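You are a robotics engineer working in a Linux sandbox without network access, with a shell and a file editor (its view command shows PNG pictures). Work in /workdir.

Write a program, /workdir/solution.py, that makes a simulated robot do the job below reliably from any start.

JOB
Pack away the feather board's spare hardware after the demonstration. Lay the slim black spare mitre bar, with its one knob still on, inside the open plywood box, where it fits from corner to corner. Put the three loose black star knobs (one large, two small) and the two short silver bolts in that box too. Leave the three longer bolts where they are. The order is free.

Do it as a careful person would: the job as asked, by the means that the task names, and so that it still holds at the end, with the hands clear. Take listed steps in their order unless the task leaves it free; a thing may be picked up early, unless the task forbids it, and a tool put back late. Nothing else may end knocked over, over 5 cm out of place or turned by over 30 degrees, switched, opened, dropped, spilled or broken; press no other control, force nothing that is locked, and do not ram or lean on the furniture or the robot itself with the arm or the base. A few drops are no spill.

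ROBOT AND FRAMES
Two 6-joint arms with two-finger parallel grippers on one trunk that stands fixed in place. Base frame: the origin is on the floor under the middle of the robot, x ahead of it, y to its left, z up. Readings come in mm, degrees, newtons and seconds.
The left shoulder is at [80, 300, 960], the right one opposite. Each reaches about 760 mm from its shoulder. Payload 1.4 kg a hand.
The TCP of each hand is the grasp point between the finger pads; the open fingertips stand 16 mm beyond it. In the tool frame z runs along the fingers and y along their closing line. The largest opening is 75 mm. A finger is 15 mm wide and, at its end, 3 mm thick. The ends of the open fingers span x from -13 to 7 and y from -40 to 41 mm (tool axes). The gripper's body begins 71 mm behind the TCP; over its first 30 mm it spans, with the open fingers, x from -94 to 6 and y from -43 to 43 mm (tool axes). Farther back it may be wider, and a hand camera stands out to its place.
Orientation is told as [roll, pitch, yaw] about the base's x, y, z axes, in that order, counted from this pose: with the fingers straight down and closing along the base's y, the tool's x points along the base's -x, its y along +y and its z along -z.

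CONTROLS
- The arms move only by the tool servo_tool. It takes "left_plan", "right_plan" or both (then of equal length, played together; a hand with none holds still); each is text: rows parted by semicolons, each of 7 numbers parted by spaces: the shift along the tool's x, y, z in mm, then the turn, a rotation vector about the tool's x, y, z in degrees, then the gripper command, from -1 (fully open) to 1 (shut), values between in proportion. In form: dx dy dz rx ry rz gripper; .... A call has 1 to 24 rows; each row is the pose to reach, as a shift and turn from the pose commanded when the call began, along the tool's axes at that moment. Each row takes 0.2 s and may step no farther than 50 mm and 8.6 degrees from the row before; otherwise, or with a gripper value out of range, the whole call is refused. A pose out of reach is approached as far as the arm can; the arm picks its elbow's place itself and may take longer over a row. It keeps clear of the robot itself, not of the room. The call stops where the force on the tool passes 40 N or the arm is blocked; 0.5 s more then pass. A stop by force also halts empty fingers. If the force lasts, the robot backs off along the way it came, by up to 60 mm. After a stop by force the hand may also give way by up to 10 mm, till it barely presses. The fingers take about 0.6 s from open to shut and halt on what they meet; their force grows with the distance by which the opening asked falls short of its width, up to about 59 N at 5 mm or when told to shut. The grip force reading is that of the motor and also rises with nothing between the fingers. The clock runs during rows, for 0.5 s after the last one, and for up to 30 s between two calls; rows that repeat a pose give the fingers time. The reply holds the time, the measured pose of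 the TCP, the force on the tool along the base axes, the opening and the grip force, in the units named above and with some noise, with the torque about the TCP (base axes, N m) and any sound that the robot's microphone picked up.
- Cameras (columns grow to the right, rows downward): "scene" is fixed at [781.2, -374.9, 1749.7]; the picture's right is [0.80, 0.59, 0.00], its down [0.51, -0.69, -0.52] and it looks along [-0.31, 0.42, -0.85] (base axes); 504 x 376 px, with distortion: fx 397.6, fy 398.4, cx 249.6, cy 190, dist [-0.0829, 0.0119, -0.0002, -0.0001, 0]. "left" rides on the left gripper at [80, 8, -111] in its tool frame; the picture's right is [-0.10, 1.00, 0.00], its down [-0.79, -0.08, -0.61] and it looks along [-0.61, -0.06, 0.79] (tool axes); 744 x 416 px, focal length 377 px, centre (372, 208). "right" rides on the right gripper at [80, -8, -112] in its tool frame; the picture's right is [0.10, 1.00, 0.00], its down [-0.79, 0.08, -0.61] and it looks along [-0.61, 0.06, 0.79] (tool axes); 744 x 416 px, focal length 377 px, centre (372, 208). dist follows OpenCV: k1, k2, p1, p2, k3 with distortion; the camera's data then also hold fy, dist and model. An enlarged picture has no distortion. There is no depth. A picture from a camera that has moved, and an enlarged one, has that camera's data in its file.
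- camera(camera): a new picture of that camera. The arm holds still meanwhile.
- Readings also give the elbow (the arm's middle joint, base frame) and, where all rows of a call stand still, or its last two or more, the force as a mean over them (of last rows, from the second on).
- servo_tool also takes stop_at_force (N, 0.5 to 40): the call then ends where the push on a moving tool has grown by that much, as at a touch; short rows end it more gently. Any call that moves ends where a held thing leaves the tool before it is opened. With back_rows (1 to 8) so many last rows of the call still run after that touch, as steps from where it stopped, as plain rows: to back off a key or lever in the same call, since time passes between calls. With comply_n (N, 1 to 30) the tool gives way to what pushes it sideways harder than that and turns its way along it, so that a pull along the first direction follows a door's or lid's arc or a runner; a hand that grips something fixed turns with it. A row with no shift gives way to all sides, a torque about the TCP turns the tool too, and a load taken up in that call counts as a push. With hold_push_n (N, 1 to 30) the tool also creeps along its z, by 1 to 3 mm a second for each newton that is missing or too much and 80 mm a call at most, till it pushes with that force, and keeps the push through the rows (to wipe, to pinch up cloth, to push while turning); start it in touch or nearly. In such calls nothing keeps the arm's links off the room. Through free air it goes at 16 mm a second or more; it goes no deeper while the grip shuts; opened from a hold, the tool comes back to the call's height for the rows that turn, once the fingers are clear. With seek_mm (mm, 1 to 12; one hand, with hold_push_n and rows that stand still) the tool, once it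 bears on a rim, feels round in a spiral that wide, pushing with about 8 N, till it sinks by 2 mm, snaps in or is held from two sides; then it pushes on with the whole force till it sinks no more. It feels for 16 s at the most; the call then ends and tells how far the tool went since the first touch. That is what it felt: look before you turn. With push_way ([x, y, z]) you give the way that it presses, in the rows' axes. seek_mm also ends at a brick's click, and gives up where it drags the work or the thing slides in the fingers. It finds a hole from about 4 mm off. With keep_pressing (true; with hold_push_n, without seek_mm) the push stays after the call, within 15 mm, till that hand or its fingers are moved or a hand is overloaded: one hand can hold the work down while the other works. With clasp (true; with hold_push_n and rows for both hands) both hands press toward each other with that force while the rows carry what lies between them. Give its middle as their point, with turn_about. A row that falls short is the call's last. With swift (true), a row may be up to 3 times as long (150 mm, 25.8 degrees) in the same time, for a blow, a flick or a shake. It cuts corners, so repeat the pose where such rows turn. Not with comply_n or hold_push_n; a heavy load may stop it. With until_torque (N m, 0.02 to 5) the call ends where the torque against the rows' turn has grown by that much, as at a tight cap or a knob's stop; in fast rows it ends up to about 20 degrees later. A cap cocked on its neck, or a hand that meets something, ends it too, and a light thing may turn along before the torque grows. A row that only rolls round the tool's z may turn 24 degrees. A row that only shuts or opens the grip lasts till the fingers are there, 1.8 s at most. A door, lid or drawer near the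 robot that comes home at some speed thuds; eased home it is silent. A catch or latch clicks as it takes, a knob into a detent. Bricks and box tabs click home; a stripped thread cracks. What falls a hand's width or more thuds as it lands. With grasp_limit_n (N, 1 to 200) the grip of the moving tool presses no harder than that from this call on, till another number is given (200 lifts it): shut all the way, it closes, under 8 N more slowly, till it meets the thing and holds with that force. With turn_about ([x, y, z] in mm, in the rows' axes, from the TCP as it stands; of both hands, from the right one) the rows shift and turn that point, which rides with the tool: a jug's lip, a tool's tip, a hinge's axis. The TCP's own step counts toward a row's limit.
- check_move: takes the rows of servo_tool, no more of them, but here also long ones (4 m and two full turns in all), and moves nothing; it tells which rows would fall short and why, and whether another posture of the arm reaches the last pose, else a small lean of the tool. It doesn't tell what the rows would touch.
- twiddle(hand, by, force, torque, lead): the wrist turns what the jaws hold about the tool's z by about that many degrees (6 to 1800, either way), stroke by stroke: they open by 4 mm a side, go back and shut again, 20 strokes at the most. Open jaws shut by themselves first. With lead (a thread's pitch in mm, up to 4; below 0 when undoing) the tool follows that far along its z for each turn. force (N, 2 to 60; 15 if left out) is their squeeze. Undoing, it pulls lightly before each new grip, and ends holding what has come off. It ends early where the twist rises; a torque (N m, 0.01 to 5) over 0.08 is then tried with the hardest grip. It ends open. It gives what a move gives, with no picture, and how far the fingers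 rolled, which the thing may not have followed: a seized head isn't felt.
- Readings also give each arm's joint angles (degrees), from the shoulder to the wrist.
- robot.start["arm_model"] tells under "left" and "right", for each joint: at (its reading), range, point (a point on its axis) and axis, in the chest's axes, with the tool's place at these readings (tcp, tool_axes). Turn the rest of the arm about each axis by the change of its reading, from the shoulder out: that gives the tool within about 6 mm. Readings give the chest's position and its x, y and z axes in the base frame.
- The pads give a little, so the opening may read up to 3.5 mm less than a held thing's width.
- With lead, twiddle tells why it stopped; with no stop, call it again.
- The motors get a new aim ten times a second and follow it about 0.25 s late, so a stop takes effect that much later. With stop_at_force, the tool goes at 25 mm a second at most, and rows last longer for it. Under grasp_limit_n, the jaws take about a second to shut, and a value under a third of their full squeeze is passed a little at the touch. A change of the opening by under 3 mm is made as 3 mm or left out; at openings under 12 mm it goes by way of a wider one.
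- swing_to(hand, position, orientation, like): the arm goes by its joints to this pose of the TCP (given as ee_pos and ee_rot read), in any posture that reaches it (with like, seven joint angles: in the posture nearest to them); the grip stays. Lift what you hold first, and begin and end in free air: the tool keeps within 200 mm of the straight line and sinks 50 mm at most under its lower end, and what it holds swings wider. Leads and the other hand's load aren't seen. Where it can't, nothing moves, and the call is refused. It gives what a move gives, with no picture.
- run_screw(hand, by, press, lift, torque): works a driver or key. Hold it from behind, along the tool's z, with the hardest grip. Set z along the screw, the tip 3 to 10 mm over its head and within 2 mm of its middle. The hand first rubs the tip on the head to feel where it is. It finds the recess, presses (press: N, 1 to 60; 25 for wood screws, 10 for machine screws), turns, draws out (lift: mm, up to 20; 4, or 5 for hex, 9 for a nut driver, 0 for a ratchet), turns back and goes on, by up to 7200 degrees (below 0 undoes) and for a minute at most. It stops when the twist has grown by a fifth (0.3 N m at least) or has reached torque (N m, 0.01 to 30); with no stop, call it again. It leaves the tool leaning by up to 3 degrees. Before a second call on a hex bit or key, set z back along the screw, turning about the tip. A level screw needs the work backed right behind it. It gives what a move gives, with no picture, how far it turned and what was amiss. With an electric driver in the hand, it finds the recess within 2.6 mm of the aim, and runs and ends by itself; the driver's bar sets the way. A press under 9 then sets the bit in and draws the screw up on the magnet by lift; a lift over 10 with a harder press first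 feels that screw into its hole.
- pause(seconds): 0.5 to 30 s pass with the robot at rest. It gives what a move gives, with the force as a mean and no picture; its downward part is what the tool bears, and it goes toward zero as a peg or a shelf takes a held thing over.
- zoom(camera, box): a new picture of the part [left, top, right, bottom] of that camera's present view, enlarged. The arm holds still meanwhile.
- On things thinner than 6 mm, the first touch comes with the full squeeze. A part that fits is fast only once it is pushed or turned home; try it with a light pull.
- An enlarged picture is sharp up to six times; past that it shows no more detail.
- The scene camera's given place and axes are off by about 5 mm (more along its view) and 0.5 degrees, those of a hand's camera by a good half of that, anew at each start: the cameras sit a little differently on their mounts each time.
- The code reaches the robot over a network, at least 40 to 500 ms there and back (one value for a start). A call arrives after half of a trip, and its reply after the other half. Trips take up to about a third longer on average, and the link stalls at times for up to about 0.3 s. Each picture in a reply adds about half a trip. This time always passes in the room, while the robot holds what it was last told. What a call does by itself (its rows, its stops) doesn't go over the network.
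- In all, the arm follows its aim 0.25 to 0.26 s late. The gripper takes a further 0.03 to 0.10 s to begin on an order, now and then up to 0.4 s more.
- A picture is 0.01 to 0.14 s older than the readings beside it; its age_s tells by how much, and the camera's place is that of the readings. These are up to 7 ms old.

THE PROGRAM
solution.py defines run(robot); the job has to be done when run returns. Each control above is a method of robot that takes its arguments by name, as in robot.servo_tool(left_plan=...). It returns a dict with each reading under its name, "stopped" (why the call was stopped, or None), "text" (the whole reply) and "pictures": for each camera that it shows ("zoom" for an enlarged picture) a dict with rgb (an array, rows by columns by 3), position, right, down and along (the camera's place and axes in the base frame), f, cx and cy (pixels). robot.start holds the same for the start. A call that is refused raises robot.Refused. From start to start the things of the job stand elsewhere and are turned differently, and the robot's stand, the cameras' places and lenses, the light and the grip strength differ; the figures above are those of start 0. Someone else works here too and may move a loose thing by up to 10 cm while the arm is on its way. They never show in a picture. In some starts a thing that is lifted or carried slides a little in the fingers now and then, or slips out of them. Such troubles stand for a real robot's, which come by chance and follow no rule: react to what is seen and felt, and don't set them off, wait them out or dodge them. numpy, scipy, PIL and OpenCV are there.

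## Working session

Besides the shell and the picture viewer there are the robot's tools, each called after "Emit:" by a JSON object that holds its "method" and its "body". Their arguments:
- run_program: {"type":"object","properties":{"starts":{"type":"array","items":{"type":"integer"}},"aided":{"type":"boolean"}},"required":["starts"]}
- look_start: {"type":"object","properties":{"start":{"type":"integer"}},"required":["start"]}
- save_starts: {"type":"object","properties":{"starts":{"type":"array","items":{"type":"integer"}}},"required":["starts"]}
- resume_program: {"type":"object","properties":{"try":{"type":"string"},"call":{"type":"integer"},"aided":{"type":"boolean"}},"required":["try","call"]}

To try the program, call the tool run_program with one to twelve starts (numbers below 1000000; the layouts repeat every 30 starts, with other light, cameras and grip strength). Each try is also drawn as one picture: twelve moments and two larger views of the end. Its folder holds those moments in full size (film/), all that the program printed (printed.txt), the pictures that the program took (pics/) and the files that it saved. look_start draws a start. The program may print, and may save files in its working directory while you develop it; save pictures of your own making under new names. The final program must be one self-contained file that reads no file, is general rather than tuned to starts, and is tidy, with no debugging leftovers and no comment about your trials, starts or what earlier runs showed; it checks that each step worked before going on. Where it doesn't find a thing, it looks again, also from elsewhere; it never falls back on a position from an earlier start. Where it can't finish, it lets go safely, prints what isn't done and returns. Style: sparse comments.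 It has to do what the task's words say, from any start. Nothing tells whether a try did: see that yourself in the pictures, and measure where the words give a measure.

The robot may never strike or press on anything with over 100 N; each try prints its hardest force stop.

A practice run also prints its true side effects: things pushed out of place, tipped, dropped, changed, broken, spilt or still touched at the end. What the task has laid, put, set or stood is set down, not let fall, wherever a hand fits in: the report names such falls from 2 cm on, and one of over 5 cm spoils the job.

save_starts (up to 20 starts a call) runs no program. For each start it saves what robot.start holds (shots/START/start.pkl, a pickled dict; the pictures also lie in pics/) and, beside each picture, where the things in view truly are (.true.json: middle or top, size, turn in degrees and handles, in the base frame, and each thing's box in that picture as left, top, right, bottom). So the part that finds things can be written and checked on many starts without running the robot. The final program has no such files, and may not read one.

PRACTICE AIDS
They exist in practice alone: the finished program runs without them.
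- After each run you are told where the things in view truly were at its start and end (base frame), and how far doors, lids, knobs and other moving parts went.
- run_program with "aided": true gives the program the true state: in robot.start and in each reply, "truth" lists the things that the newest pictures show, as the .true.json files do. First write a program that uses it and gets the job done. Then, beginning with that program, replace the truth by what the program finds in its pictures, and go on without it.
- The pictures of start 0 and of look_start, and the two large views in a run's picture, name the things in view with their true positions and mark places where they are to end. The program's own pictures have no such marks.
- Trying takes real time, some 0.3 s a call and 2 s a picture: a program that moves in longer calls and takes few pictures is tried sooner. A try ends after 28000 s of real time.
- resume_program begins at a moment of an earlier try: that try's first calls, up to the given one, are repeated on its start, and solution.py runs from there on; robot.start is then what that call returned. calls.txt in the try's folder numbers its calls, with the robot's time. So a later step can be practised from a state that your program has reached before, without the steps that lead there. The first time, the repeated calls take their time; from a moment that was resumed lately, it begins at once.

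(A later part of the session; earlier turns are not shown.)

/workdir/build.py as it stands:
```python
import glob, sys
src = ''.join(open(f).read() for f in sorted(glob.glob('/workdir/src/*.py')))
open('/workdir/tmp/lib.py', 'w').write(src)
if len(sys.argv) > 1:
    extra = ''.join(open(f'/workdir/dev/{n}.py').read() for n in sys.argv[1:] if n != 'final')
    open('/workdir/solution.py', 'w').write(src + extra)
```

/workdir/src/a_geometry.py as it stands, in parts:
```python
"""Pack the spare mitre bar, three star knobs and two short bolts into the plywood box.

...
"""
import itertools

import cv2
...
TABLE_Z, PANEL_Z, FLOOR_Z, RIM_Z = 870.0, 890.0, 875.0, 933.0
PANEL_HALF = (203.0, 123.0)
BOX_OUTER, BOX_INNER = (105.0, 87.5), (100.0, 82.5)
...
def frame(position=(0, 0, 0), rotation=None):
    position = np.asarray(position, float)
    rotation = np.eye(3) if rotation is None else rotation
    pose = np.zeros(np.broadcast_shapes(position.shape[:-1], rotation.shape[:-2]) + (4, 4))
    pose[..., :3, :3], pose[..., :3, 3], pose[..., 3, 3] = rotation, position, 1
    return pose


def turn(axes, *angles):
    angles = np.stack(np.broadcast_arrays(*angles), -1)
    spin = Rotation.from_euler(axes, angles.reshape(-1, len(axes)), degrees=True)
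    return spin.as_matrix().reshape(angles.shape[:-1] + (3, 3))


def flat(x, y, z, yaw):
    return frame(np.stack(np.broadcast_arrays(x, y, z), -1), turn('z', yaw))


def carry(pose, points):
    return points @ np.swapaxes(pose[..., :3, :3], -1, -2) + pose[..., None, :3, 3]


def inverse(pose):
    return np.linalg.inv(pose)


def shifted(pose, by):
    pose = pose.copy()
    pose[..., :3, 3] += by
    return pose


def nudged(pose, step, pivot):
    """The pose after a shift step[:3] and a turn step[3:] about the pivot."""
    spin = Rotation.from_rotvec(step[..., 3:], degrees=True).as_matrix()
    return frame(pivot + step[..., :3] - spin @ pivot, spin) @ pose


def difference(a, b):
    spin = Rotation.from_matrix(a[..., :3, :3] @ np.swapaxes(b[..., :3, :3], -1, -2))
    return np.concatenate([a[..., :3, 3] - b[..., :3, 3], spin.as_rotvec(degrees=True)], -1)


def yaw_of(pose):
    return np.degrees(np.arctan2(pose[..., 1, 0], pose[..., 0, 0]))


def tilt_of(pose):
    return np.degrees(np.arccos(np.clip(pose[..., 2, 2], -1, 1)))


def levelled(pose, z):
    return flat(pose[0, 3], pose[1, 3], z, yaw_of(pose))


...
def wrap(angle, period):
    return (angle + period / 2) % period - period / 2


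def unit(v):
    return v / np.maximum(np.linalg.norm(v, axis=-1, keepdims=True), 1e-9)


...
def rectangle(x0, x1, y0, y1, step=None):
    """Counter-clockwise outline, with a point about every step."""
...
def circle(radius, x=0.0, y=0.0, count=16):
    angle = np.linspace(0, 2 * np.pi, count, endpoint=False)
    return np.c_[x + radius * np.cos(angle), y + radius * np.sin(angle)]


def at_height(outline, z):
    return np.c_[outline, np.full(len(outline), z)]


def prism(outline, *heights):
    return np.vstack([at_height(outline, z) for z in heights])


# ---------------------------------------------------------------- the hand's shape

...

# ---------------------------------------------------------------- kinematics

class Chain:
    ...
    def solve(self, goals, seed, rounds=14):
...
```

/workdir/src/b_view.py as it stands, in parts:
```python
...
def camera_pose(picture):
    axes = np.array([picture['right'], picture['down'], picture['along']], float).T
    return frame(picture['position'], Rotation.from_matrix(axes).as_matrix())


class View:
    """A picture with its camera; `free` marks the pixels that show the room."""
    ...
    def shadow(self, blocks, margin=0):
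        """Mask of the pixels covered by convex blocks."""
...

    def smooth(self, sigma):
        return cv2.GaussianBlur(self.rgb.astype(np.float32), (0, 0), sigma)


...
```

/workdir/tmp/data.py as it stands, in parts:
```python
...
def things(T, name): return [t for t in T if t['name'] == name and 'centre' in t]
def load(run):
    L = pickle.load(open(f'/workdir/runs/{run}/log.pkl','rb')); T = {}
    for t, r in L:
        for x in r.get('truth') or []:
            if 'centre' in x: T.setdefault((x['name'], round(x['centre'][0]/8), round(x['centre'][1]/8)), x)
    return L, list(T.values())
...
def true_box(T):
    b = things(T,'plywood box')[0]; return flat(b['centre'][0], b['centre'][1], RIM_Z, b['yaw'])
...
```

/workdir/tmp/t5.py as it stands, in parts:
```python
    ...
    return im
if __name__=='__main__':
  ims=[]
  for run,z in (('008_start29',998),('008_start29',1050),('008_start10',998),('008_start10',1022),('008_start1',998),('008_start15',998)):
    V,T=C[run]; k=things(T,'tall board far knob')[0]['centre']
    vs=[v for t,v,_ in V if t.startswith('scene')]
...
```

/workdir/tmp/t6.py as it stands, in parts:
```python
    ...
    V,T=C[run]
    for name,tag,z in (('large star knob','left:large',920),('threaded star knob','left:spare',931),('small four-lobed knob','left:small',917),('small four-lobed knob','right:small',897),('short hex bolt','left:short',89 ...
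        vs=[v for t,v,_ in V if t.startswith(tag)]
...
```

View /workdir/tmp/a.png

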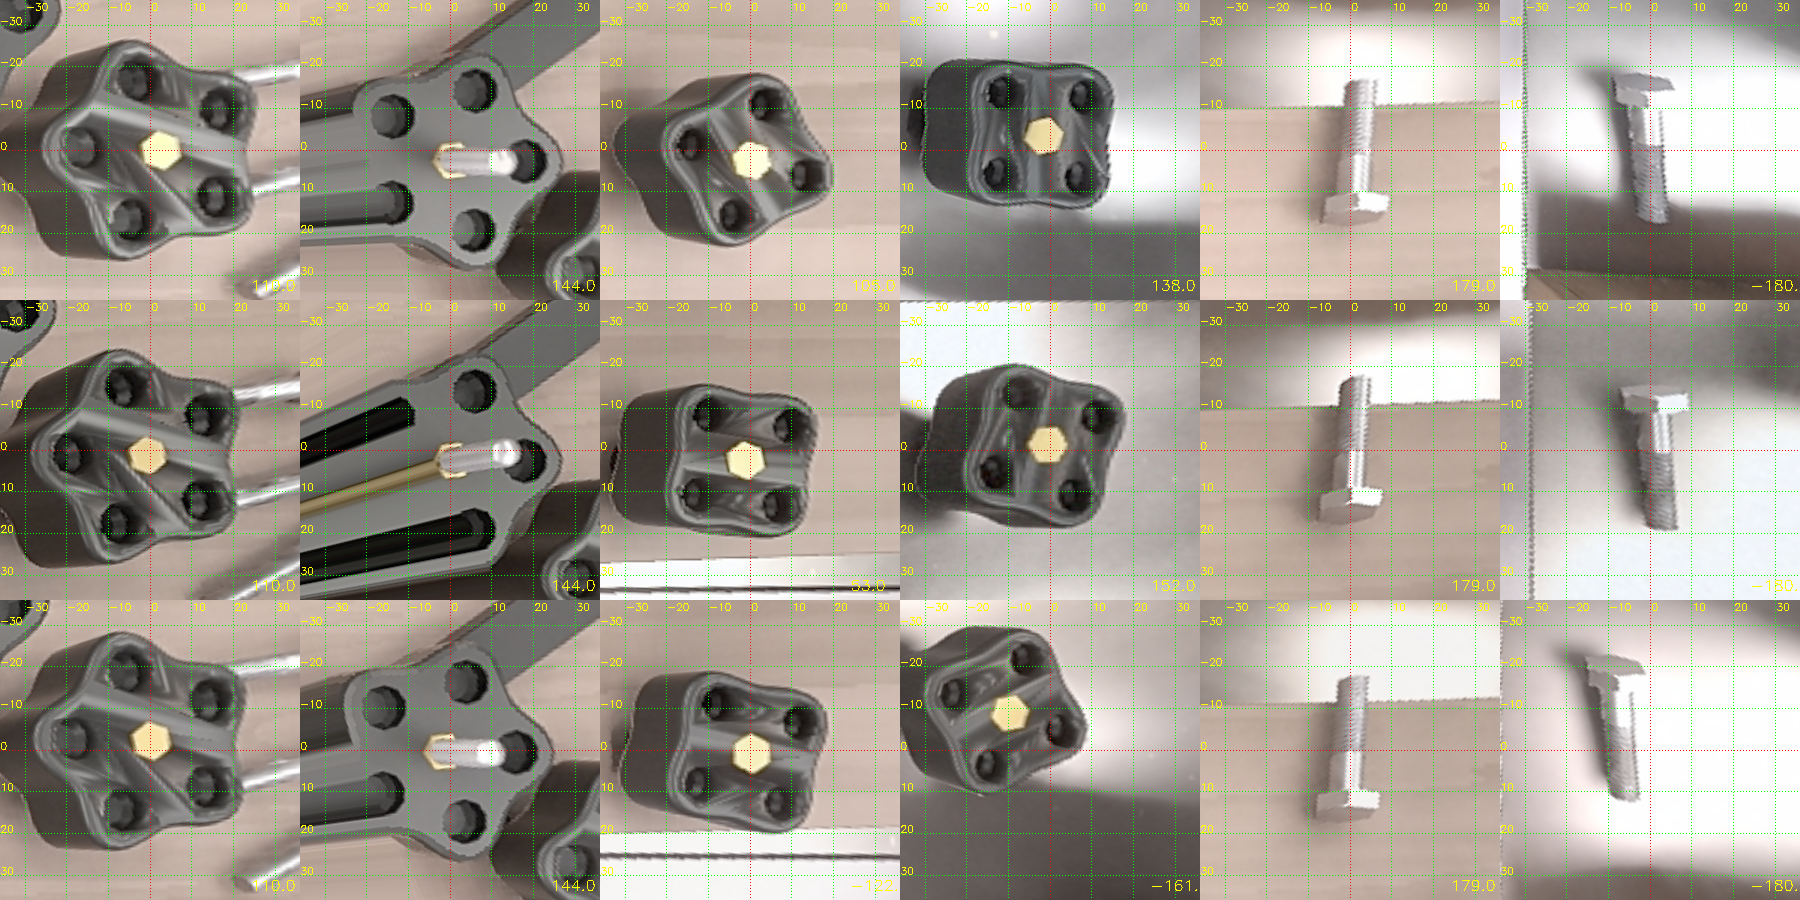

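```bash
cd /workdir
python3 - <<'E'
import pickle,numpy as np
s=pickle.load(open('/workdir/shots/0/start.pkl','rb'))
print(s.keys()); 
for k,v in s['arm_model'].items(): print(k,v)
E
cat tmp/base.py | head -90; ls runs; ls runs/008_start29 runs/008_start29/* | head -40
```

```text
dict_keys(['stopped', 'text', 't', 'left_ee_pos', 'left_ee_rot', 'left_contact_force', 'left_moment', 'left_opening', 'left_grasp_force', 'left_joint angles', 'left_elbow', 'right_ee_pos', 'right_ee_rot', 'right_contact_force', 'right_moment', 'right_opening', 'right_grasp_force', 'right_joint angles', 'right_elbow', 'chest position', 'chest axes', 'pictures', 'arm_model'])
left {'at': [0.35, 26.54, 0.0, 92.94, 60.28, 90.44, -0.31], 'range': [[-148.0, 173.0], [-88.0, 118.0], [0.0, 0.0], [2.0, 175.0], [-88.0, 88.0], [2.0, 178.0], [-118.0, 118.0]], 'point': [[60.0, 300.0, -40.9], [80.0, 299.9, 0.0], [80.0, 299.9, 0.0], [198.0, 299.1, 236.2], [440.8, 297.7, 167.8], [480.6, 297.4, 94.0], [441.2, 298.0, 58.5]], 'axis': [[0.0, 0.0, -1.0], [0.0061, 1.0, 0.0], [0.0, 0.0, 0.0], [0.0061, 1.0, 0.0], [0.0061, 1.0, 0.0], [1.0, -0.0061, 0.0042], [-0.0043, -0.0077, 1.0]], 'slides': [False, False, False, False, False, False, False], 'tcp': [397.8, 299.5, -72.6], 'tool_axes': [[-0.9999, 0.0115, -0.0042], [0.0115, 0.9999, 0.0078], [0.0043, 0.0077, -1.0]]}
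right {'at': [0.0, 26.41, 0.0, 93.07, 59.59, 90.49, -0.31], 'range': [[-148.0, 173.0], [-88.0, 118.0], [0.0, 0.0], [2.0, 175.0], [-88.0, 88.0], [2.0, 178.0], [-118.0, 118.0]], 'point': [[60.0, -300.0, -40.9], [80.0, -300.0, 0.0], [80.0, -300.0, 0.0], [197.4, -300.0, 236.5], [440.2, -300.0, 168.1], [480.9, -300.0, 94.8], [442.0, -300.3, 58.8]], 'axis': [[0.0, 0.0, 1.0], [0.0001, 1.0, 0.0], [0.0, 0.0, 0.0], [0.0001, 1.0, 0.0], [0.0001, 1.0, 0.0], [-0.9999, 0.0001, -0.0162], [0.0162, -0.0085, -0.9998]], 'slides': [False, False, False, False, False, False, False], 'tcp': [400.1, -301.7, -72.8], 'tool_axes': [[-0.9999, -0.0054, -0.0162], [-0.0053, 1.0, -0.0086], [0.0162, -0.0085, -0.9998]]}
import numpy as np, pickle, time
from scipy.spatial.transform import Rotation as Rot
R0 = np.diag([-1., 1., -1.])
def rot_of(rpy): return Rot.from_euler('xyz', rpy, degrees=True).as_matrix() @ R0
def pose(r, h): return np.array(r[h+'_ee_pos'], float), rot_of(r[h+'_ee_rot'])
class Bot:
    def __init__(s, robot):
        s.robot = robot; s.last = robot.start; s.grip = {'left': -1, 'right': -1}; s.log = []
    def keep(s, r, tag=''):
        s.log.append((tag, r)); 
        if 'left_ee_pos' in r: s.last = r
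        return r
    def move(s, h, p, rpy, grip=None, step=40, hold=0, **kw):
        p0, Rm = pose(s.last, h)
        d = Rm.T @ (np.array(p, float) - p0)
        w = Rot.from_matrix(Rm.T @ rot_of(rpy)).as_rotvec(degrees=True)
        n = int(max(1, np.ceil(np.linalg.norm(d)/step), np.ceil(np.linalg.norm(w)/8)))
        if grip is not None: s.grip[h] = grip
        rows = [list(d*min(k,n)/n)+list(w*min(k,n)/n)+[s.grip[h]] for k in range(1, n+1+hold)]
        txt = '; '.join(' '.join('%.2f' % v for v in r) for r in rows)
        r = s.robot.servo_tool(**{h+'_plan': txt}, **kw)
        p1, R1 = pose(r, h)
        open('moves.txt','a').write(f"{h} {np.round(p)} {np.round(p1-p,1)} {r[h+'_ee_rot']} {r[h+'_contact_force']} {r['stopped']} {r['t']}\n")
        return s.keep(r, 'move')
    def save(s): pickle.dump(s.log, open('log.pkl', 'wb'))
def project(c, P):
    d = np.array(P, float) - c['position']
    x, y = d @ c['right'] / (d @ c['along']), d @ c['down'] / (d @ c['along'])
    if 'dist' in c:
        k1,k2,p1,p2,k3 = c['dist']; r2 = x*x+y*y; g = 1+k1*r2+k2*r2*r2+k3*r2**3
        x, y = x*g+2*p1*x*y+p2*(r2+2*x*x), y*g+p1*(r2+2*y*y)+2*p2*x*y
    return np.array([c['cx']+c['f']*x, c['cy']+c.get('fy', c['f'])*y]).T
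class Kin:
    def __init__(s, start, h):
        m = start['arm_model'][h]; idx = [0,1,3,4,5,6]; s.idx = idx
        s.at = np.array(m['at'])[idx]; s.rng = np.array(m['range'])[idx]
        s.pt = np.array(m['point'])[idx] + np.array(start['chest position']); s.ax = np.array(m['axis'], float)[idx]
        s.ax /= np.linalg.norm(s.ax, axis=1)[:, None]
        s.tcp = np.array(m['tcp']) + np.array(start['chest position'])
        s.R = Rot.from_matrix(np.array(m['tool_axes']).T).as_matrix()
    def fk(s, q, full=False):
        R = np.eye(3); t = np.zeros(3); A = []; P = []
        Rs = Rot.from_rotvec(s.ax*np.radians(np.asarray(q)-s.at)[:, None]).as_matrix()
        for i in range(6):
            A.append(R@s.ax[i]); P.append(R@s.pt[i]+t)
            t = t + R@(s.pt[i]-Rs[i]@s.pt[i]); R = R@Rs[i]
        if full: return R@s.tcp+t, R@s.R, np.array(A), np.array(P)
        return R@s.tcp+t, R@s.R
    def ik(s, p, R, q, margin=2):
        q = np.array(q, float)
        for _ in range(40):
            p1, R1, A, P = s.fk(q, True)
            e = np.r_[p-p1, 150*Rot.from_matrix(R@R1.T).as_rotvec()]
            if np.linalg.norm(e) < .1: break
            J = np.vstack([np.cross(A, p1-P).T, 150*A.T])
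            dq = np.degrees(np.linalg.solve(J.T@J+25*np.eye(6), J.T@e))
            q = q+dq*min(1, 20/np.abs(dq).max())
        ok = np.linalg.norm(e) < 1 and np.all(q > s.rng[:,0]+margin) and np.all(q < s.rng[:,1]-margin)
        return q, ok
def tool(head, lean, roll=0):
    """heading of the lean, forward lean, roll about own z (deg)"""
    return Rot.from_euler('ZY', [head, -lean], degrees=True).as_matrix() @ R0 @ Rot.from_euler('z', roll, degrees=True).as_matrix()
def rpy_of(R): return Rot.from_matrix(R @ R0).as_euler('xyz', degrees=True)
def zoom_at(b, sc, P, half):
    u, v = project(sc, P)
    u = np.clip(u, half, 504-half); v = np.clip(v, half*.75, 376-half*.75)
    return b.keep(b.robot.zoom(camera='scene', box=[int(u-half), int(v-half*.75), int(u+half), int(v+half*.75)]), 'zoom')
def things(T, name): return [t for t in T if t['name'] == name and 'centre' in t]
def heading(h, p): return np.degrees(np.arctan2(p[1]-(300 if h=='left' else -300), p[0]-60))
import cv2
def rectify(c, z, x0, x1, y0, y1, s=1.0):
    X, Y = np.meshgrid(np.arange(x0, x1, s), np.arange(y0, y1, s), indexing='ij')
    P = np.stack([X, Y, 0*X+z], -1).reshape(-1,3)
    u = project(c, P); u[(P-c['position'])@c['along'] < 20] = -99
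    u = u.reshape(X.shape+(2,)).astype(np.float32)
    ok = (u[...,0]>1)&(u[...,1]>1)&(u[...,0]<c['rgb'].shape[1]-1)&(u[...,1]<c['rgb'].shape[0]-1)
    return cv2.remap(c['rgb'], u[...,0]-.5, u[...,1]-.5, cv2.INTER_LINEAR), ok
002_start1
004_start0
005_start13
006_start0
006_start6
006_start7
007_start6
008_start1
008_start10
008_start13
008_start15
008_start29
008_start5
009_start0
009_start2
runs/008_start29/calls.txt
runs/008_start29/film.png
runs/008_start29/log.pkl
runs/008_start29/moves.txt
runs/008_start29/printed.txt
runs/008_start29/solution.py

runs/008_start29:
calls.txt
film
film.png
log.pkl
moves.txt
pics
printed.txt
solution.py

runs/008_start29/film:
00_0s.png
01_6s.png
02_6s.png
03_12s.png
04_17s.png
05_23s.png
06_23s.png
07_29s.png
08_35s.png
09_42s.png
10_47s.png
11_47s.png

runs/008_start29/pics:
000_left.json
000_left.png
000_right.json
000_right.png
000_scene.json
000_scene.png
006_scene.json
006_scene.png
```

```bash
cd /workdir; python3 - <<'E'
p='src/a_geometry.py'; s=open(p).read()
a=s.index("# ---------------------------------------------------------------- the hand's shape")
b=s.index("# ---------------------------------------------------------------- kinematics")
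new='''# ---------------------------------------------------------------- shapes

def walls(inner, outer, low):
    return [(-outer[0], outer[0], inner[1], outer[1], 0, low, 0), (-outer[0], outer[0], -outer[1], -inner[1], 0, low, 0),
            (inner[0], outer[0], -outer[1], outer[1], 0, low, 0), (-outer[0], -inner[0], -outer[1], outer[1], 0, low, 0)]


# Upright solids: a rectangle x0, x1, y0, y1, grown by a radius, between two heights.
SHAPES = {
    'bar': [(-107.5, 107.5, -9.5, 9.5, 0, 0, 9.5), (88, 88, 0, 0, 27, 15, 41), (88, 88, 0, 0, 4, 41, 56)],
    'large knob': [(0, 0, 0, 0, 10, 0, 14), (0, 0, 0, 0, 26.5, 14, 30)],
    'small knob': [(0, 0, 0, 0, 9, 0, 12), (-9, 9, -9, 9, 9, 12, 27)],
    'short bolt': [(-17, 12, -4, 4, 0, 0, 9), (12, 17, -6.5, 6.5, 0, 0, 12)],
    'long bolt': [(-30, 25, -4, 4, 0, 0, 9), (25, 30, -6.5, 6.5, 0, 0, 12)],
    'box': walls(BOX_INNER, BOX_OUTER, TABLE_Z - RIM_Z),
    'panel': [(-PANEL_HALF[0], PANEL_HALF[0], -PANEL_HALF[1], PANEL_HALF[1], 0, TABLE_Z - PANEL_Z, 0)],
    'tall board': [(-20, 272, -23, 19, 0, -152, -24), (34, 258, -54, -23, 0, -152, -36), (16, 34, -42, -23, 0, -152, -36),
                   (0, 0, 0, 0, 27, -24, 1), (200, 200, 0, 0, 27, -24, 1), (52, 172, -16, 16, 0, -24, 52),
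                   (85, 230, 19, 32, 0, -152, -62)],
}


def outline(solid, step=None):
    x0, x1, y0, y1, radius = solid[:5]
    if not radius:
        return rectangle(x0, x1, y0, y1, step)
    ring = circle(radius, count=20)
    return ring + np.where(ring > 0, (x1, y1), (x0, y0))


class Body:
    def __init__(self, kind, pose, solids=None):
        self.kind, self.pose, self.solids = kind, pose, solids or SHAPES[kind]
        self.height = max(solid[6] for solid in self.solids)

    @property
    def place(self):
        return self.pose[:3, 3]

    def cloud(self, step=7):
        return np.vstack([prism(outline(solid, step), *solid[5:]) for solid in self.solids])

    def blocks(self):
        return [carry(self.pose, prism(outline(solid), *solid[5:])) for solid in self.solids]

    def gap(self, clouds, far=30.0):
        """Least distance from each cloud of points, below zero where they overlap."""
        points, gaps = clouds.reshape(-1, 3), np.full(len(clouds), far)
        for block, (x0, x1, y0, y1, radius, _, top) in zip(self.blocks(), self.solids):
            near = np.flatnonzero(points[:, 2] < block[:, 2].max() + far)
            near = near[((points[near, :2] > block[:, :2].min(0) - far)
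                         & (points[near, :2] < block[:, :2].max(0) + far)).all(1)]
            x, y, z = carry(inverse(self.pose), points[near]).T
            dx, dy = np.maximum(x0 - x, x - x1), np.maximum(y0 - y, y - y1)
            beside = corner_distance(dx, dy) - radius
            np.minimum.at(gaps, near // clouds.shape[1], corner_distance(beside, z - top))
        return gaps


def corner_distance(a, b):
    return np.hypot(np.maximum(a, 0), np.maximum(b, 0)) + np.minimum(np.maximum(a, b), 0)


FINGER_Z = (-62, -52, -42, -22, -2, 16)
FINGER_FRONT = (-94, -92, -62, -40, -22, -6)
FINGER_THICK = (28, 28, 25, 17, 9, 3.5)
FINGERS_DOWN = np.diag([-1.0, 1.0, -1.0])
WIDEST = 75.0


def attitude(heading, lean, sway=0.0):
    """Fingers leaning toward the heading and swayed to its left, closing across it."""
    return turn('ZXY', heading, sway, -np.asarray(lean)) @ FINGERS_DOWN


def finger_slice(z, opening, side, step=None):
    front, thick = np.interp(z, FINGER_Z, FINGER_FRONT), np.interp(z, FINGER_Z, FINGER_THICK)
    return at_height(rectangle(front, 6, opening / 2, opening / 2 + thick, step) * [1, side], z)


def hand_blocks(opening):
    """Convex parts of the gripper that its own camera sees, in the tool frame."""
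    parts = [np.vstack([finger_slice(a, opening, side), finger_slice(b, opening, side)])
             for side in (1, -1) for a, b in zip(FINGER_Z, FINGER_Z[1:])]
    half = max(46, opening / 2 + 28)
    return parts + [prism(rectangle(-94, 8, -half, half), -60, -86)]


def hand_cloud(step):
    """Points on the shut hand in the tool frame, and the way each moves as it opens."""
    finger = np.vstack([finger_slice(z, 0, 1, 1.6 * step) for z in np.arange(16, -63, -step)])
    rigid = np.vstack([prism(rectangle(-94, 8, -46, 46, 2 * step), -62, -86),
                       prism(circle(30, -44, count=10), -110, -135, -160, -190),
                       prism(rectangle(75, 99, -20, 20, 12), -108, -132),
                       prism(rectangle(0, 75, -12, 12, 15), -114)])
    sides = np.r_[np.ones(len(finger)), -np.ones(len(finger)), np.zeros(len(rigid))]
    return np.vstack([finger, finger * [1, -1, 1], rigid]), np.outer(sides, [0, 0.5, 0])


WRIST_MOTOR = prism(circle(31, y=-168, count=10), -75, -110, -146)[:, [2, 0, 1]]


'''
s=s[:a]+new+s[b:]
open(p,'w').write(s)
E
cat > src/c_arm.py <<'E'
# ---------------------------------------------------------------- the arms

class Trouble(Exception):
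    """A step did not go as planned."""


class Arm:
    """Postures q are joint readings plus calibrated offsets; poses are true ones."""

    FRICTION = np.array([0.2, 0.55, 0.4, 0.3, 0.25, 0.3])
    ELBOW_STRAIGHT = 19.0

    def __init__(self, robot, side):
        self.robot, self.side = robot, side
        self.chain = Chain(robot.start['arm_model'][side], robot.start['chest position'])
        self.shoulder = self.chain.points[0]
        self.limits = self.chain.limits + [2.5, -2.5]
        self.limits[2, 0] = self.ELBOW_STRAIGHT
        self.offsets, self.sag, self.play = np.zeros((3, 6))
        self.base, self.trim = np.eye(4), np.eye(4)
        self.width, self.load = WIDEST, None
        self.read(robot.start)
        self.aim = self.angles

    def read(self, reply):
        self.angles = np.array(reply[self.side + '_joint angles'], float)[self.chain.joints]
        self.opening = reply[self.side + '_opening']

    @property
    def q(self):
        return self.angles + self.offsets

    @property
    def pose(self):
        return self.pose_at(self.q)

    def pose_at(self, q):
        return self.trim @ self.chain.pose(q)

    def bearing(self, point):
        """Distance and heading of a point from the shoulder."""
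        x, y = np.moveaxis(np.asarray(point)[..., :2] - self.shoulder[:2], -1, 0)
        return np.hypot(x, y), np.degrees(np.arctan2(y, x))

    def postures(self, poses, seed=None):
        """Postures for poses, and how many degrees each has to spare (below 0: out of reach)."""
        if seed is None:
            seed = np.tile([0.0, 50, 65, 50, 90, 0], (len(poses), 1))
            seed[:, 0] = self.bearing(poses[:, :3, 3])[1] * self.chain.axes[0, 2]
        q, solved = self.chain.solve(inverse(self.trim) @ poses, seed)
        spare = np.minimum(q - self.offsets - self.limits[:, 0], self.limits[:, 1] - q + self.offsets).min(1)
        return q, np.where(solved, spare, -30.0)

    def cloud(self, q, opening, load=None, step=6):
        """Points on the hand and its load for each posture."""
        links = self.trim @ self.chain.links(q)
        shut, parting = hand_cloud(step)
        tool = links[:, 5] @ self.chain.tool
        parts = [carry(tool, shut + parting * np.reshape(opening, (-1, 1, 1))),
                 carry(links[:, 4] @ self.chain.tool, WRIST_MOTOR)]
        if load is not None:
            parts.append(carry(tool @ load.pose, load.cloud(step + 1)))
        return np.concatenate(parts, 1).astype(np.float32)

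    def follow(self, path, width=None, touching=False):
        """Play postures as rows, leading each joint by its sag and friction."""
        self.width = self.width if width is None else width
        for first in range(0, len(path), 22):
            last, aims = self.q, []
            for q in path[first:first + 22]:
                self.play = np.clip(self.play + (q - last) / 0.15, -1, 1)
                aims.append(q - self.offsets + self.sag + self.FRICTION * self.play)
                last = q
            self.send(aims)
            slack = self.aim - self.angles
            if not touching:
                self.sag = np.where(np.abs(self.play) > 0.99, slack - self.FRICTION * self.play,
                                    np.clip(self.sag, slack - self.FRICTION, slack + self.FRICTION))
            self.play = np.clip((slack - self.sag) / self.FRICTION, -1, 1)

    def send(self, aims):
        rows = difference(inverse(self.chain.pose(self.aim)) @ self.chain.pose(np.array(aims)), np.eye(4))
        grip = 1 - 2 * self.width / WIDEST
        plan = '; '.join(' '.join(f'{value:.3f}' for value in (*row, grip)) for row in rows)
        reply = self.robot.servo_tool(**{self.side + '_plan': plan})
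        self.read(reply)
        self.aim = aims[-1]
        if reply['stopped'] or 'out of reach' in reply['text']:
            self.aim, self.play = self.angles + self.sag, np.zeros(6)
            raise Trouble(f"the {self.side} arm stopped: {reply['stopped'] or 'out of reach'}")

    def set_fingers(self, width):
        self.width = width
        self.send([self.aim] * 3)

    def sweep(self, waypoints, stride, width=None):
        """Go through postures along straight lines in joint space."""
        path, last = [], self.q
        for q in waypoints:
            steps = self.chain.pose(np.linspace(last, q, 13))
            steps = np.linalg.norm(difference(steps[1:], steps[:-1]).reshape(-1, 2, 3), axis=2)
            count = int(np.ceil(12 * (steps / [stride, 5.5]).max() + 1e-3))
            path.extend(np.linspace(last, q, count + 1)[1:])
            last = q
        self.follow(path, width)

    def glide(self, goal, stride=12.0, width=None, touching=False):
        """Move the tool in a straight line."""
        start = self.pose
        way = difference(goal, start)
        count = int(np.ceil(max(np.linalg.norm(way[:3]) / stride, np.linalg.norm(way[3:]) / 4, 1)))
        path, spare = self.postures(nudged(start, np.linspace(0, way, count + 1)[1:], start[:3, 3]), self.q)
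        if spare.min() < -2:
            raise Trouble(f'the {self.side} arm cannot reach')
        self.follow(path, width, touching)

    def settle(self, goal, within=1.5, stride=12.0, width=None):
        self.glide(goal, stride, width)
        for _ in range(2):
            if np.linalg.norm(difference(goal, self.pose)[:3]) > within:
                self.glide(goal)

    def touch(self, goal, depth):
        """Feel downward from the goal by at most depth; tells whether something bears the hand."""
        for sunk in np.arange(4, depth + 4.1, 4):
            below = shifted(goal, [0, 0, -sunk])
            self.glide(below, 4.0, touching=True)
            if self.pose[2, 3] - below[2, 3] > 3.0:
                return True
        return False

    def relax(self):
        """Stop pressing, without moving."""
        self.play = np.zeros(6)
        self.send([self.angles + self.sag])

    def look(self):
        picture = self.robot.camera(camera=self.side)['pictures'][self.side]
        view = View(picture, self.pose @ inverse(self.chain.pose(self.angles)) @ camera_pose(picture))
        view.hide([carry(self.pose, block) for block in hand_blocks(self.opening)], 7)
        return view

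    def calibrate(self, sightings):
        """Fit joint offsets and a shift to pairs of joint readings and true tool poses."""
        angles, poses = map(np.array, zip(*sightings))

        def misfit(x):
            error = difference(shifted(self.chain.pose(angles + x[:6]), x[6:]), poses)
            return np.r_[(error / [2, 2, 2, 0.3, 0.3, 0.3]).ravel(), x[:6] / 2, x[6:] / [5, 5, 2]]

        x = least_squares(misfit, np.zeros(9), loss='soft_l1', f_scale=1.5).x
        self.offsets, self.base, self.trim = x[:6], frame(x[6:]), frame(x[6:])


E
python3 - <<'E'
p='/workdir/src/b_view.py'; s=open(p).read()
s=s.replace('''    def smooth(self, sigma):''','''    def hide(self, blocks, margin):
        self.free = self.free * (1 - self.shadow(blocks, margin))

    def smooth(self, sigma):''')
open(p,'w').write(s)
E
cat > src/d_plan.py <<'E'
# ---------------------------------------------------------------- planning

# For each kind: where along it and how high it is gripped, the fingertips' height, the range of
# widths that it reads between the fingers, and the period of its equivalent headings.
Hold = namedtuple('Hold', 'along height tips widths period')
HOLDS = {
    'bar': Hold(16, 5, 1.0, (14, 23), 360),
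    'large knob': Hold(0, 22, 8.0, (38, 57), 36),
    'small knob': Hold(0, 19, 6.0, (28, 47), 90),
    'short bolt': Hold(-4, 4, 0.3, (3, 14.5), 180),
}
Move = namedtuple('Move', 'pose way opening cost')


def optimise(cost, low, high, count=500, rounds=4):
    """Random search, narrowing in on the best samples."""
    low, high = np.array(low, float), np.array(high, float)
    random = np.random.default_rng(1)
    samples = random.uniform(low, high, (3 * count, len(low)))
    for spread in 0.14 * 0.55 ** np.arange(rounds):
        costs = cost(*samples.T)
        best = samples[np.argsort(costs)[:20]]
        samples = best[np.arange(count) % 20] + spread * (high - low) * random.normal(size=(count, len(low)))
        samples = np.clip(np.vstack([best, samples]), low, high)
    return best[0], costs.min()


def crowding(clouds, bodies):
    """Cost of coming near bodies; touching the job's own things matters less."""
    return sum(np.exp(np.minimum(-body.gap(clouds) / 4, 4)) * (20 if body.kind in HOLDS else 45) for body in bodies)


def way_out(poses, slant):
    """Shift for each mm of height gained, between straight up and back along the fingers."""
    back = poses[..., :3, 2] / poses[..., 2:3, 2]
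    return np.asarray(slant)[..., None] * back * [1, 1, 0] + [0, 0, 1]


def effort(arm, poses, ways, rises, openings, bodies, load=None):
    """Cost of reaching the poses from above, along the ways."""
    q, spare = arm.postures(poses)
    spare = np.minimum(spare, arm.postures(shifted(poses, ways * np.reshape(rises, (-1, 1))), q)[1])
    costs = np.where(spare > 0, 12 * np.exp(-np.abs(spare) / 3), 5000 - spare)
    able = spare > 0
    if able.any():
        cloud = arm.cloud(q[able], np.broadcast_to(openings, able.shape)[able], load)
        lift = (ways * np.reshape(rises, (-1, 1)))[able, None].astype(np.float32)
        costs[able] += crowding(np.concatenate([cloud + part * lift for part in (0, 0.2, 0.4, 0.65, 1)], 1), bodies)
    return costs


def natural_lean(arm, point):
    return float(np.interp(arm.bearing(point)[0], [440, 520, 590, 640], [14, 24, 36, 45]))


def grasp_pose(thing, rotation, opening, along=None):
    """The pose that has the thing between the pads and the lower fingertip at its height."""
    hold = HOLDS[thing.kind]
    spot = carry(thing.pose, np.array([[hold.along if along is None else along, 0, hold.height]]))[0]
    z = (thing.place[2] + hold.tips + 16 * -rotation[..., 2, 2] + 6 * np.abs(rotation[..., 2, 0])
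         + (opening / 2 + 2) * np.abs(rotation[..., 2, 1]))
    root, slope = rotation @ np.array([-7.0, 0, 0]), rotation @ np.array([0.44, 0, 1])
    pad = root + slope * ((spot[2] - z - root[..., 2]) / slope[..., 2])[..., None]
    return frame(np.concatenate([spot[:2] - pad[..., :2], np.asarray(z)[..., None]], -1), rotation)


def plan_grasp(arm, thing, bodies, wanted_lean):
    hold = HOLDS[thing.kind]
    toward = arm.bearing(thing.place)[1]
    square = yaw_of(thing.pose) + {'bar': 180, 'large knob': 90}.get(thing.kind, 0)
    twist = {'bar': 0, 'short bolt': 15}.get(thing.kind, 180)

    def build(heading, lean, sway, slant, slack):
        askew = wrap(toward + heading - square, hold.period)
        heading = toward + heading - askew + np.clip(askew, -twist, twist)
        opening = np.minimum(hold.widths[1] + slack, WIDEST)
        poses = grasp_pose(thing, attitude(heading, lean, sway), opening)
        return poses, way_out(poses, slant), opening, np.abs(wrap(heading - square, hold.period))

    def cost(heading, lean, sway, slant, slack):
        poses, ways, opening, askew = build(heading, lean, sway, slant, slack)
        return (effort(arm, poses, ways, HOVER_Z - poses[:, 2, 3], opening, bodies + [thing])
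                + (2.0 if thing.kind == 'bar' else 0.25) * np.abs(lean - wanted_lean) + 0.04 * sway ** 2
                + 0.006 * askew ** 2 + 4 * (1 - slant) + 0.1 * slack + 0.02 * np.abs(heading))

    best, least = optimise(cost, [-130, -10, -32, 0, 0], [130, 48, 32, 1, 22], 250)
    return Move(*build(*best)[:3], least)


def held_pose(thing, grasp):
    """Where a thing sits in the fingers once they have shut on it and squared it."""
    x_axis, y_axis, z_axis = grasp[:3, :3].T
    heading, lean = np.degrees(np.arctan2(-y_axis[0], y_axis[1])), np.degrees(np.arctan2(-x_axis[2], -z_axis[2]))
    square = yaw_of(thing.pose)
    if thing.kind != 'large knob':
        square += wrap(heading - square, min(HOLDS[thing.kind].period, 180))
    settled = Body(thing.kind, flat(*thing.place, square))
    return inverse(grasp_pose(settled, attitude(heading, lean), 0)) @ settled.pose


def plan_placing(arm, box, bodies):
    """A pose that has the arm's load standing on the box's floor."""
    load = arm.load
    opening = min(max(arm.opening + 10, HOLDS[load.kind].widths[1] + 4), WIDEST)
    upright = (inverse(load.pose) @ np.eye(4))[:3, :3]
    lean_now = np.degrees(np.arctan2(-upright[2, 0], -upright[2, 2]))
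    lowest = np.vstack([carry(load.pose, load.cloud()), finger_slice(16, opening, 1), finger_slice(16, opening, -1)])
    middle = carry(load.pose, np.zeros((1, 3)))[0]
    toward = arm.bearing(box.place)[1]
    spare = np.subtract(BOX_INNER, 80 if load.kind == 'bar' else 15).clip(22)

    def build(x, y, heading, lean, sway, slant):
        rotation = attitude(toward + heading, lean_now + lean, sway)
        spot = carry(box.pose, np.stack([x, y, 0 * x], -1).reshape(-1, 3)).reshape(np.shape(x) + (3,))
        position = spot - rotation @ middle
        position[..., 2] = FLOOR_Z - (rotation[..., 2, :] @ lowest.T).min(-1)
        poses = frame(position, rotation)
        return poses, way_out(poses, slant)

    def cost(x, y, heading, lean, sway, slant):
        poses, ways = build(x, y, heading, lean, sway, slant)
        tilt = {'bar': 0.5, 'short bolt': 0.008}.get(load.kind, 0.06)
        costs = (effort(arm, poses, ways, RIM_Z + 16 - FLOOR_Z, opening, bodies, load)
                 + tilt * lean ** 2 + min(tilt, 0.08) * sway ** 2 + 0.01 * np.abs(heading) + 2 * slant)
        inside = np.abs(carry(inverse(box.pose) @ poses, lowest)[..., :2]) - BOX_INNER
        return costs + 100 * inside.max((1, 2)).clip(0) - 0.1 * np.hypot(x, y) * ('knob' in load.kind)

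    tilt = {'bar': 8, 'short bolt': 35}.get(load.kind, 18)
    best, least = optimise(cost, [*-spare, -75, -tilt, -tilt, 0], [*spare, 75, tilt, tilt, load.kind != 'bar'], 400, 6)
    return Move(*build(*best), opening, least)


def plan_route(arm, goal, bodies, opening, near_edge):
    """Postures that lead to the goal posture clear of the bodies, low and over the table."""
    start, ends = arm.q, arm.pose_at(np.array([arm.q, goal]))
    shares = np.linspace(0, 1, 9)[1:, None, None]

    def legs(postures):
        q = np.concatenate([a + shares * (b - a) for a, b in zip(postures, postures[1:])]).swapaxes(0, 1)
        cloud = arm.cloud(q.reshape(-1, 6), opening, arm.load, 12)
        gaps = np.min([body.gap(cloud, 40.0) for body in bodies], 0).reshape(len(q), -1)
        places = arm.pose_at(q.reshape(-1, 6))[:, :3, 3].reshape(len(q), -1, 3)
        outside = (near_edge + 25 - places[..., 0].min(1)).clip(0) * (arm.load is not None)
        length = np.linalg.norm(np.diff(places, axis=1), axis=2).sum(1)
        return gaps, 0.01 * length + 0.03 * (places[..., 2].max(1) - HOVER_Z).clip(0) + 0.2 * outside

    def detours(*samples):
        postures, spares = [np.tile(start, (len(samples[0]), 1))], []
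        for share, back, up in (samples[:3], samples[3:]):
            poses = arm.pose_at(start + share[:, None] * (goal - start))
            inward = unit((arm.shoulder - poses[:, :3, 3]) * [1, 1, 0])
            q, spare = arm.postures(shifted(poses, inward * back[:, None] + np.outer(up, [0, 0, 1])),
                                    start + share[:, None] * (goal - start))
            postures.append(q)
            spares.append(spare)
        return postures + [np.tile(goal, (len(samples[0]), 1))], np.min(spares, 0)

    def cost(*samples):
        postures, spare = detours(*samples)
        gaps, costs = legs(postures)
        return costs + 30 * np.exp(-gaps.clip(-15) / 7).sum(1) + np.where(spare > 0, 0, 5000 - spare)

    direct = legs([start[None], goal[None]])[0][0]
    if direct[:-1].min() >= min(22, direct[-1]):
        return [goal]
    best = optimise(cost, [0, 0, 0, 0.5, 0, 0], [0.5, 230, 110, 1, 230, 110], 50)[0]
    postures, spare = detours(*best[:, None])
    if spare[0] < 0 or legs(postures)[0].min() < min(3, direct[0] - 1, direct[-1] - 1):
        raise Trouble(f'no free way for the {arm.side} arm')
    return [q[0] for q in postures[1:]]


E
python3 - <<'E'
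p='/workdir/src/a_geometry.py'; s=open(p).read()
s=s.replace("import itertools\n","from collections import namedtuple\n")
s=s.replace("PANEL_HALF = (203","HOVER_Z = 980.0\nPANEL_HALF = (203")
open(p,'w').write(s)
E
python3 build.py
cat > tmp/t_plan.py <<'E'
from data import *
import time
class Fake:
    def __init__(s,start): s.start=start
def truth_of(i):
    T={}
    for f in glob.glob(f'/workdir/shots/{i}/pics/000_*.true.json')+glob.glob(f'/workdir/shots/{(i+30)%60}/pics/000_*.true.json'):
        for x in json.load(open(f))['things']:
            if 'centre' in x: T.setdefault((x['name'], round(x['centre'][0]/8), round(x['centre'][1]/8)), x)
    return list(T.values())
def bodies_of(T):
    bar=things(T,'spare mitre bar')[0]['centre']; dx,dy=bar[0]-589,bar[1]-127
    B=dict(box=Body('box',true_box(T)),panel=Body('panel',flat(627+dx,208+dy,PANEL_Z,-2)),board=Body('tall board',flat(570+dx,-227+dy,1022,0)))
    loose=[Body('bar',flat(589+dx,127+dy,890,144)),Body('large knob',flat(577+dx,210+dy,890,110)),Body('short bolt',flat(462+dx,103+dy,890,89)),Body('short bolt',flat(452+dx,-218+dy,870,-90))]
    for k in things(T,'small four-lobed knob'): loose.append(Body('small knob',flat(*k['centre'][:2],k['foot_top_z'][0],k['yaw']+45)))
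    long=[Body('long bolt',flat(x+dx,y+dy,890,a)) for x,y,a in((635,183,-4),(658,230,-26),(652,210,-12))]
    return B,loose,long
def angles(p):
    x,y,z=p[:3,:3].T
    return np.degrees([np.arctan2(-y[0],y[1]),np.arctan2(-x[2],-z[2]),np.arcsin(y[2])])
if __name__=='__main__':
  for i in map(int,sys.argv[1:]):
    s=pickle.load(open(f'/workdir/shots/{i}/start.pkl','rb')); B,loose,long=bodies_of(truth_of(i))
    arms={h:Arm(Fake(s),h) for h in('left','right')}; box=B['box']; packed=[]
    print('start',i,box.place,round(yaw_of(box.pose)),len(loose))
    loose.sort(key=lambda t:(t.kind!='bar',t.place[1]>box.place[1],['bar','large knob','small knob','short bolt'].index(t.kind)))
    while loose:
        t=loose.pop(0); arm=arms['left' if t.place[1]>box.place[1] else 'right']; t0=time.time()
        others=[box,B['board']]+loose+long+packed+([B['panel']] if t.place[2]<880 else [])
        lean=natural_lean(arm,box.place)
        if t.kind=='bar': lean=max(lean,natural_lean(arm,t.place))
        g=plan_grasp(arm,t,others,lean); t1=time.time()
        q=arm.postures(g.pose[None])[0]; gap=min((o.gap(arm.cloud(q,g.opening))[0],o.kind) for o in others)
        arm.load=Body(t.kind,held_pose(t,g.pose)); arm.opening={'bar':18,'large knob':48,'small knob':34,'short bolt':7}[t.kind]
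        p=plan_placing(arm,box,others); t2=time.time()
        q=arm.postures(p.pose[None])[0]; gap2=min((o.gap(arm.cloud(q,p.opening,arm.load))[0],o.kind) for o in others)
        fin=p.pose@arm.load.pose
        hov=arm.postures(np.array([shifted(g.pose,g.way*(HOVER_Z-g.pose[2,3])),shifted(p.pose,p.way*(RIM_Z+16-FLOOR_Z))]))[0]
        arm.angles=hov[0]
        try: r=[arm.pose_at(x)[:3,3].round() for x in plan_route(arm,hov[1],others,arm.opening,B['board'].place[0]-140)[:-1]]
        except Trouble as e: r=e
        print(f" {t.kind:10s} {arm.side[0]} pick {g.cost:5.1f} {angles(g.pose).round()} o{g.opening:.0f} gap {gap[0]:.0f} {gap[1]} | put {p.cost:5.1f} {angles(p.pose).round()} at {(inverse(box.pose)@fin)[:2,3].round()} tilt {tilt_of(fin):.0f} gap {gap2[0]:.0f} {gap2[1]} | {r} {t1-t0:.0f} {t2-t1:.0f} {time.time()-t2:.0f}s",flush=True)
        packed.append(Body(t.kind,levelled(fin,FLOOR_Z))); arm.load=None
E
python3 tmp/t_plan.py 0 29
```

```text
start 0 [510. -70. 933.] 90 7
 bar        l pick   7.8 [-36.  34.   6.] o39 gap 9 large knob | put  12.5 [-53.  34.   2.] at [-3. -3.] tilt 2 gap 5 box | [] 2 6 0s
 small knob r pick   4.1 [10. 22.  1.] o68 gap 14 small knob | put  -3.6 [-0. 21. -1.] at [-34.  39.] tilt 1 gap 17 box | [array([ 449., -264., 1026.]), array([ 441., -234., 1020.])] 2 6 1s
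 small knob r pick   3.1 [ 5. 23.  0.] o66 gap 30 bar | put  -2.0 [17. 26.  1.] at [ 38. -33.] tilt 3 gap 17 box | [array([ 464., -282.,  989.]), array([ 471., -179.,  996.])] 2 5 1s
 short bolt r pick  10.1 [85. 33. -4.] o36 gap 21 box | put   5.9 [-26.  38.  -8.] at [-66.  -5.] tilt 10 gap 10 small knob | [array([ 442., -265., 1007.]), array([ 475., -188., 1028.])] 1 5 0s
 large knob l pick   4.3 [-12.  36.   1.] o75 gap 20 small knob | put  41.8 [-70.  36.   8.] at [-10. -34.] tilt 8 gap 0 bar | [array([480., 154., 982.]), array([503.,  10., 993.])] 1 5 1s
 small knob l pick   3.2 [23. 35.  0.] o68 gap 30 bar | put  51.7 [-58.  32. -16.] at [17. 33.] tilt 16 gap -1 bar | [array([536., 142., 996.]), array([ 520.,   78., 1017.])] 1 5 1s
 short bolt l pick   5.7 [-92.  33.   1.] o36 gap 30 bar | put  45.5 [-29.  36. -21.] at [-78.  11.] tilt 21 gap -1 short bolt | [array([495.,  57., 999.]), array([ 498.,   -5., 1000.])] 1 5 1s
start 29 [635.  35. 933.] -91 6
 bar        l pick  12.6 [-36.  44.   9.] o36 gap 8 large knob | put  25.1 [-54.  47.   3.] at [4. 7.] tilt 5 gap 4 box | [] 2 6 0s
 small knob r pick   8.0 [53. 48.  6.] o64 gap 16 tall board | put   7.2 [ 0. 47. -4.] at [ 40. -15.] tilt 4 gap 7 bar | [array([ 533., -212., 1017.]), array([ 519.,  -95., 1013.])] 1 5 1s
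 short bolt r pick   6.3 [84. 45. -2.] o36 gap 30 bar | put  50.0 [-1. 57.  2.] at [ -1. -46.] tilt 13 gap -0 box | [array([ 533., -157., 1025.]), array([ 524.,  -95., 1014.])] 2 5 1s
 large knob l pick   4.1 [-17.  44.  -1.] o75 gap 21 small knob | put   4.2 [ 3. 47.  2.] at [-37.  33.] tilt 4 gap 9 bar | [array([543., 277., 981.]), array([562., 165., 994.])] 1 5 1s
 small knob l pick   3.6 [43. 45.  0.] o68 gap 30 bar | put  72.4 [ 9. 45. -2.] at [ 56. -62.] tilt 2 gap -2 box | [array([ 523.,  295., 1008.]), array([ 510.,  125., 1013.])] 1 6 1s
 short bolt l pick   8.8 [-76.  43.   0.] o35 gap 30 bar | put  52.9 [ -7.  30. -13.] at [  0. -37.] tilt 19 gap -2 short bolt | [array([ 533.,  205., 1001.]), array([ 503.,  168., 1012.])] 1 5 1s
```

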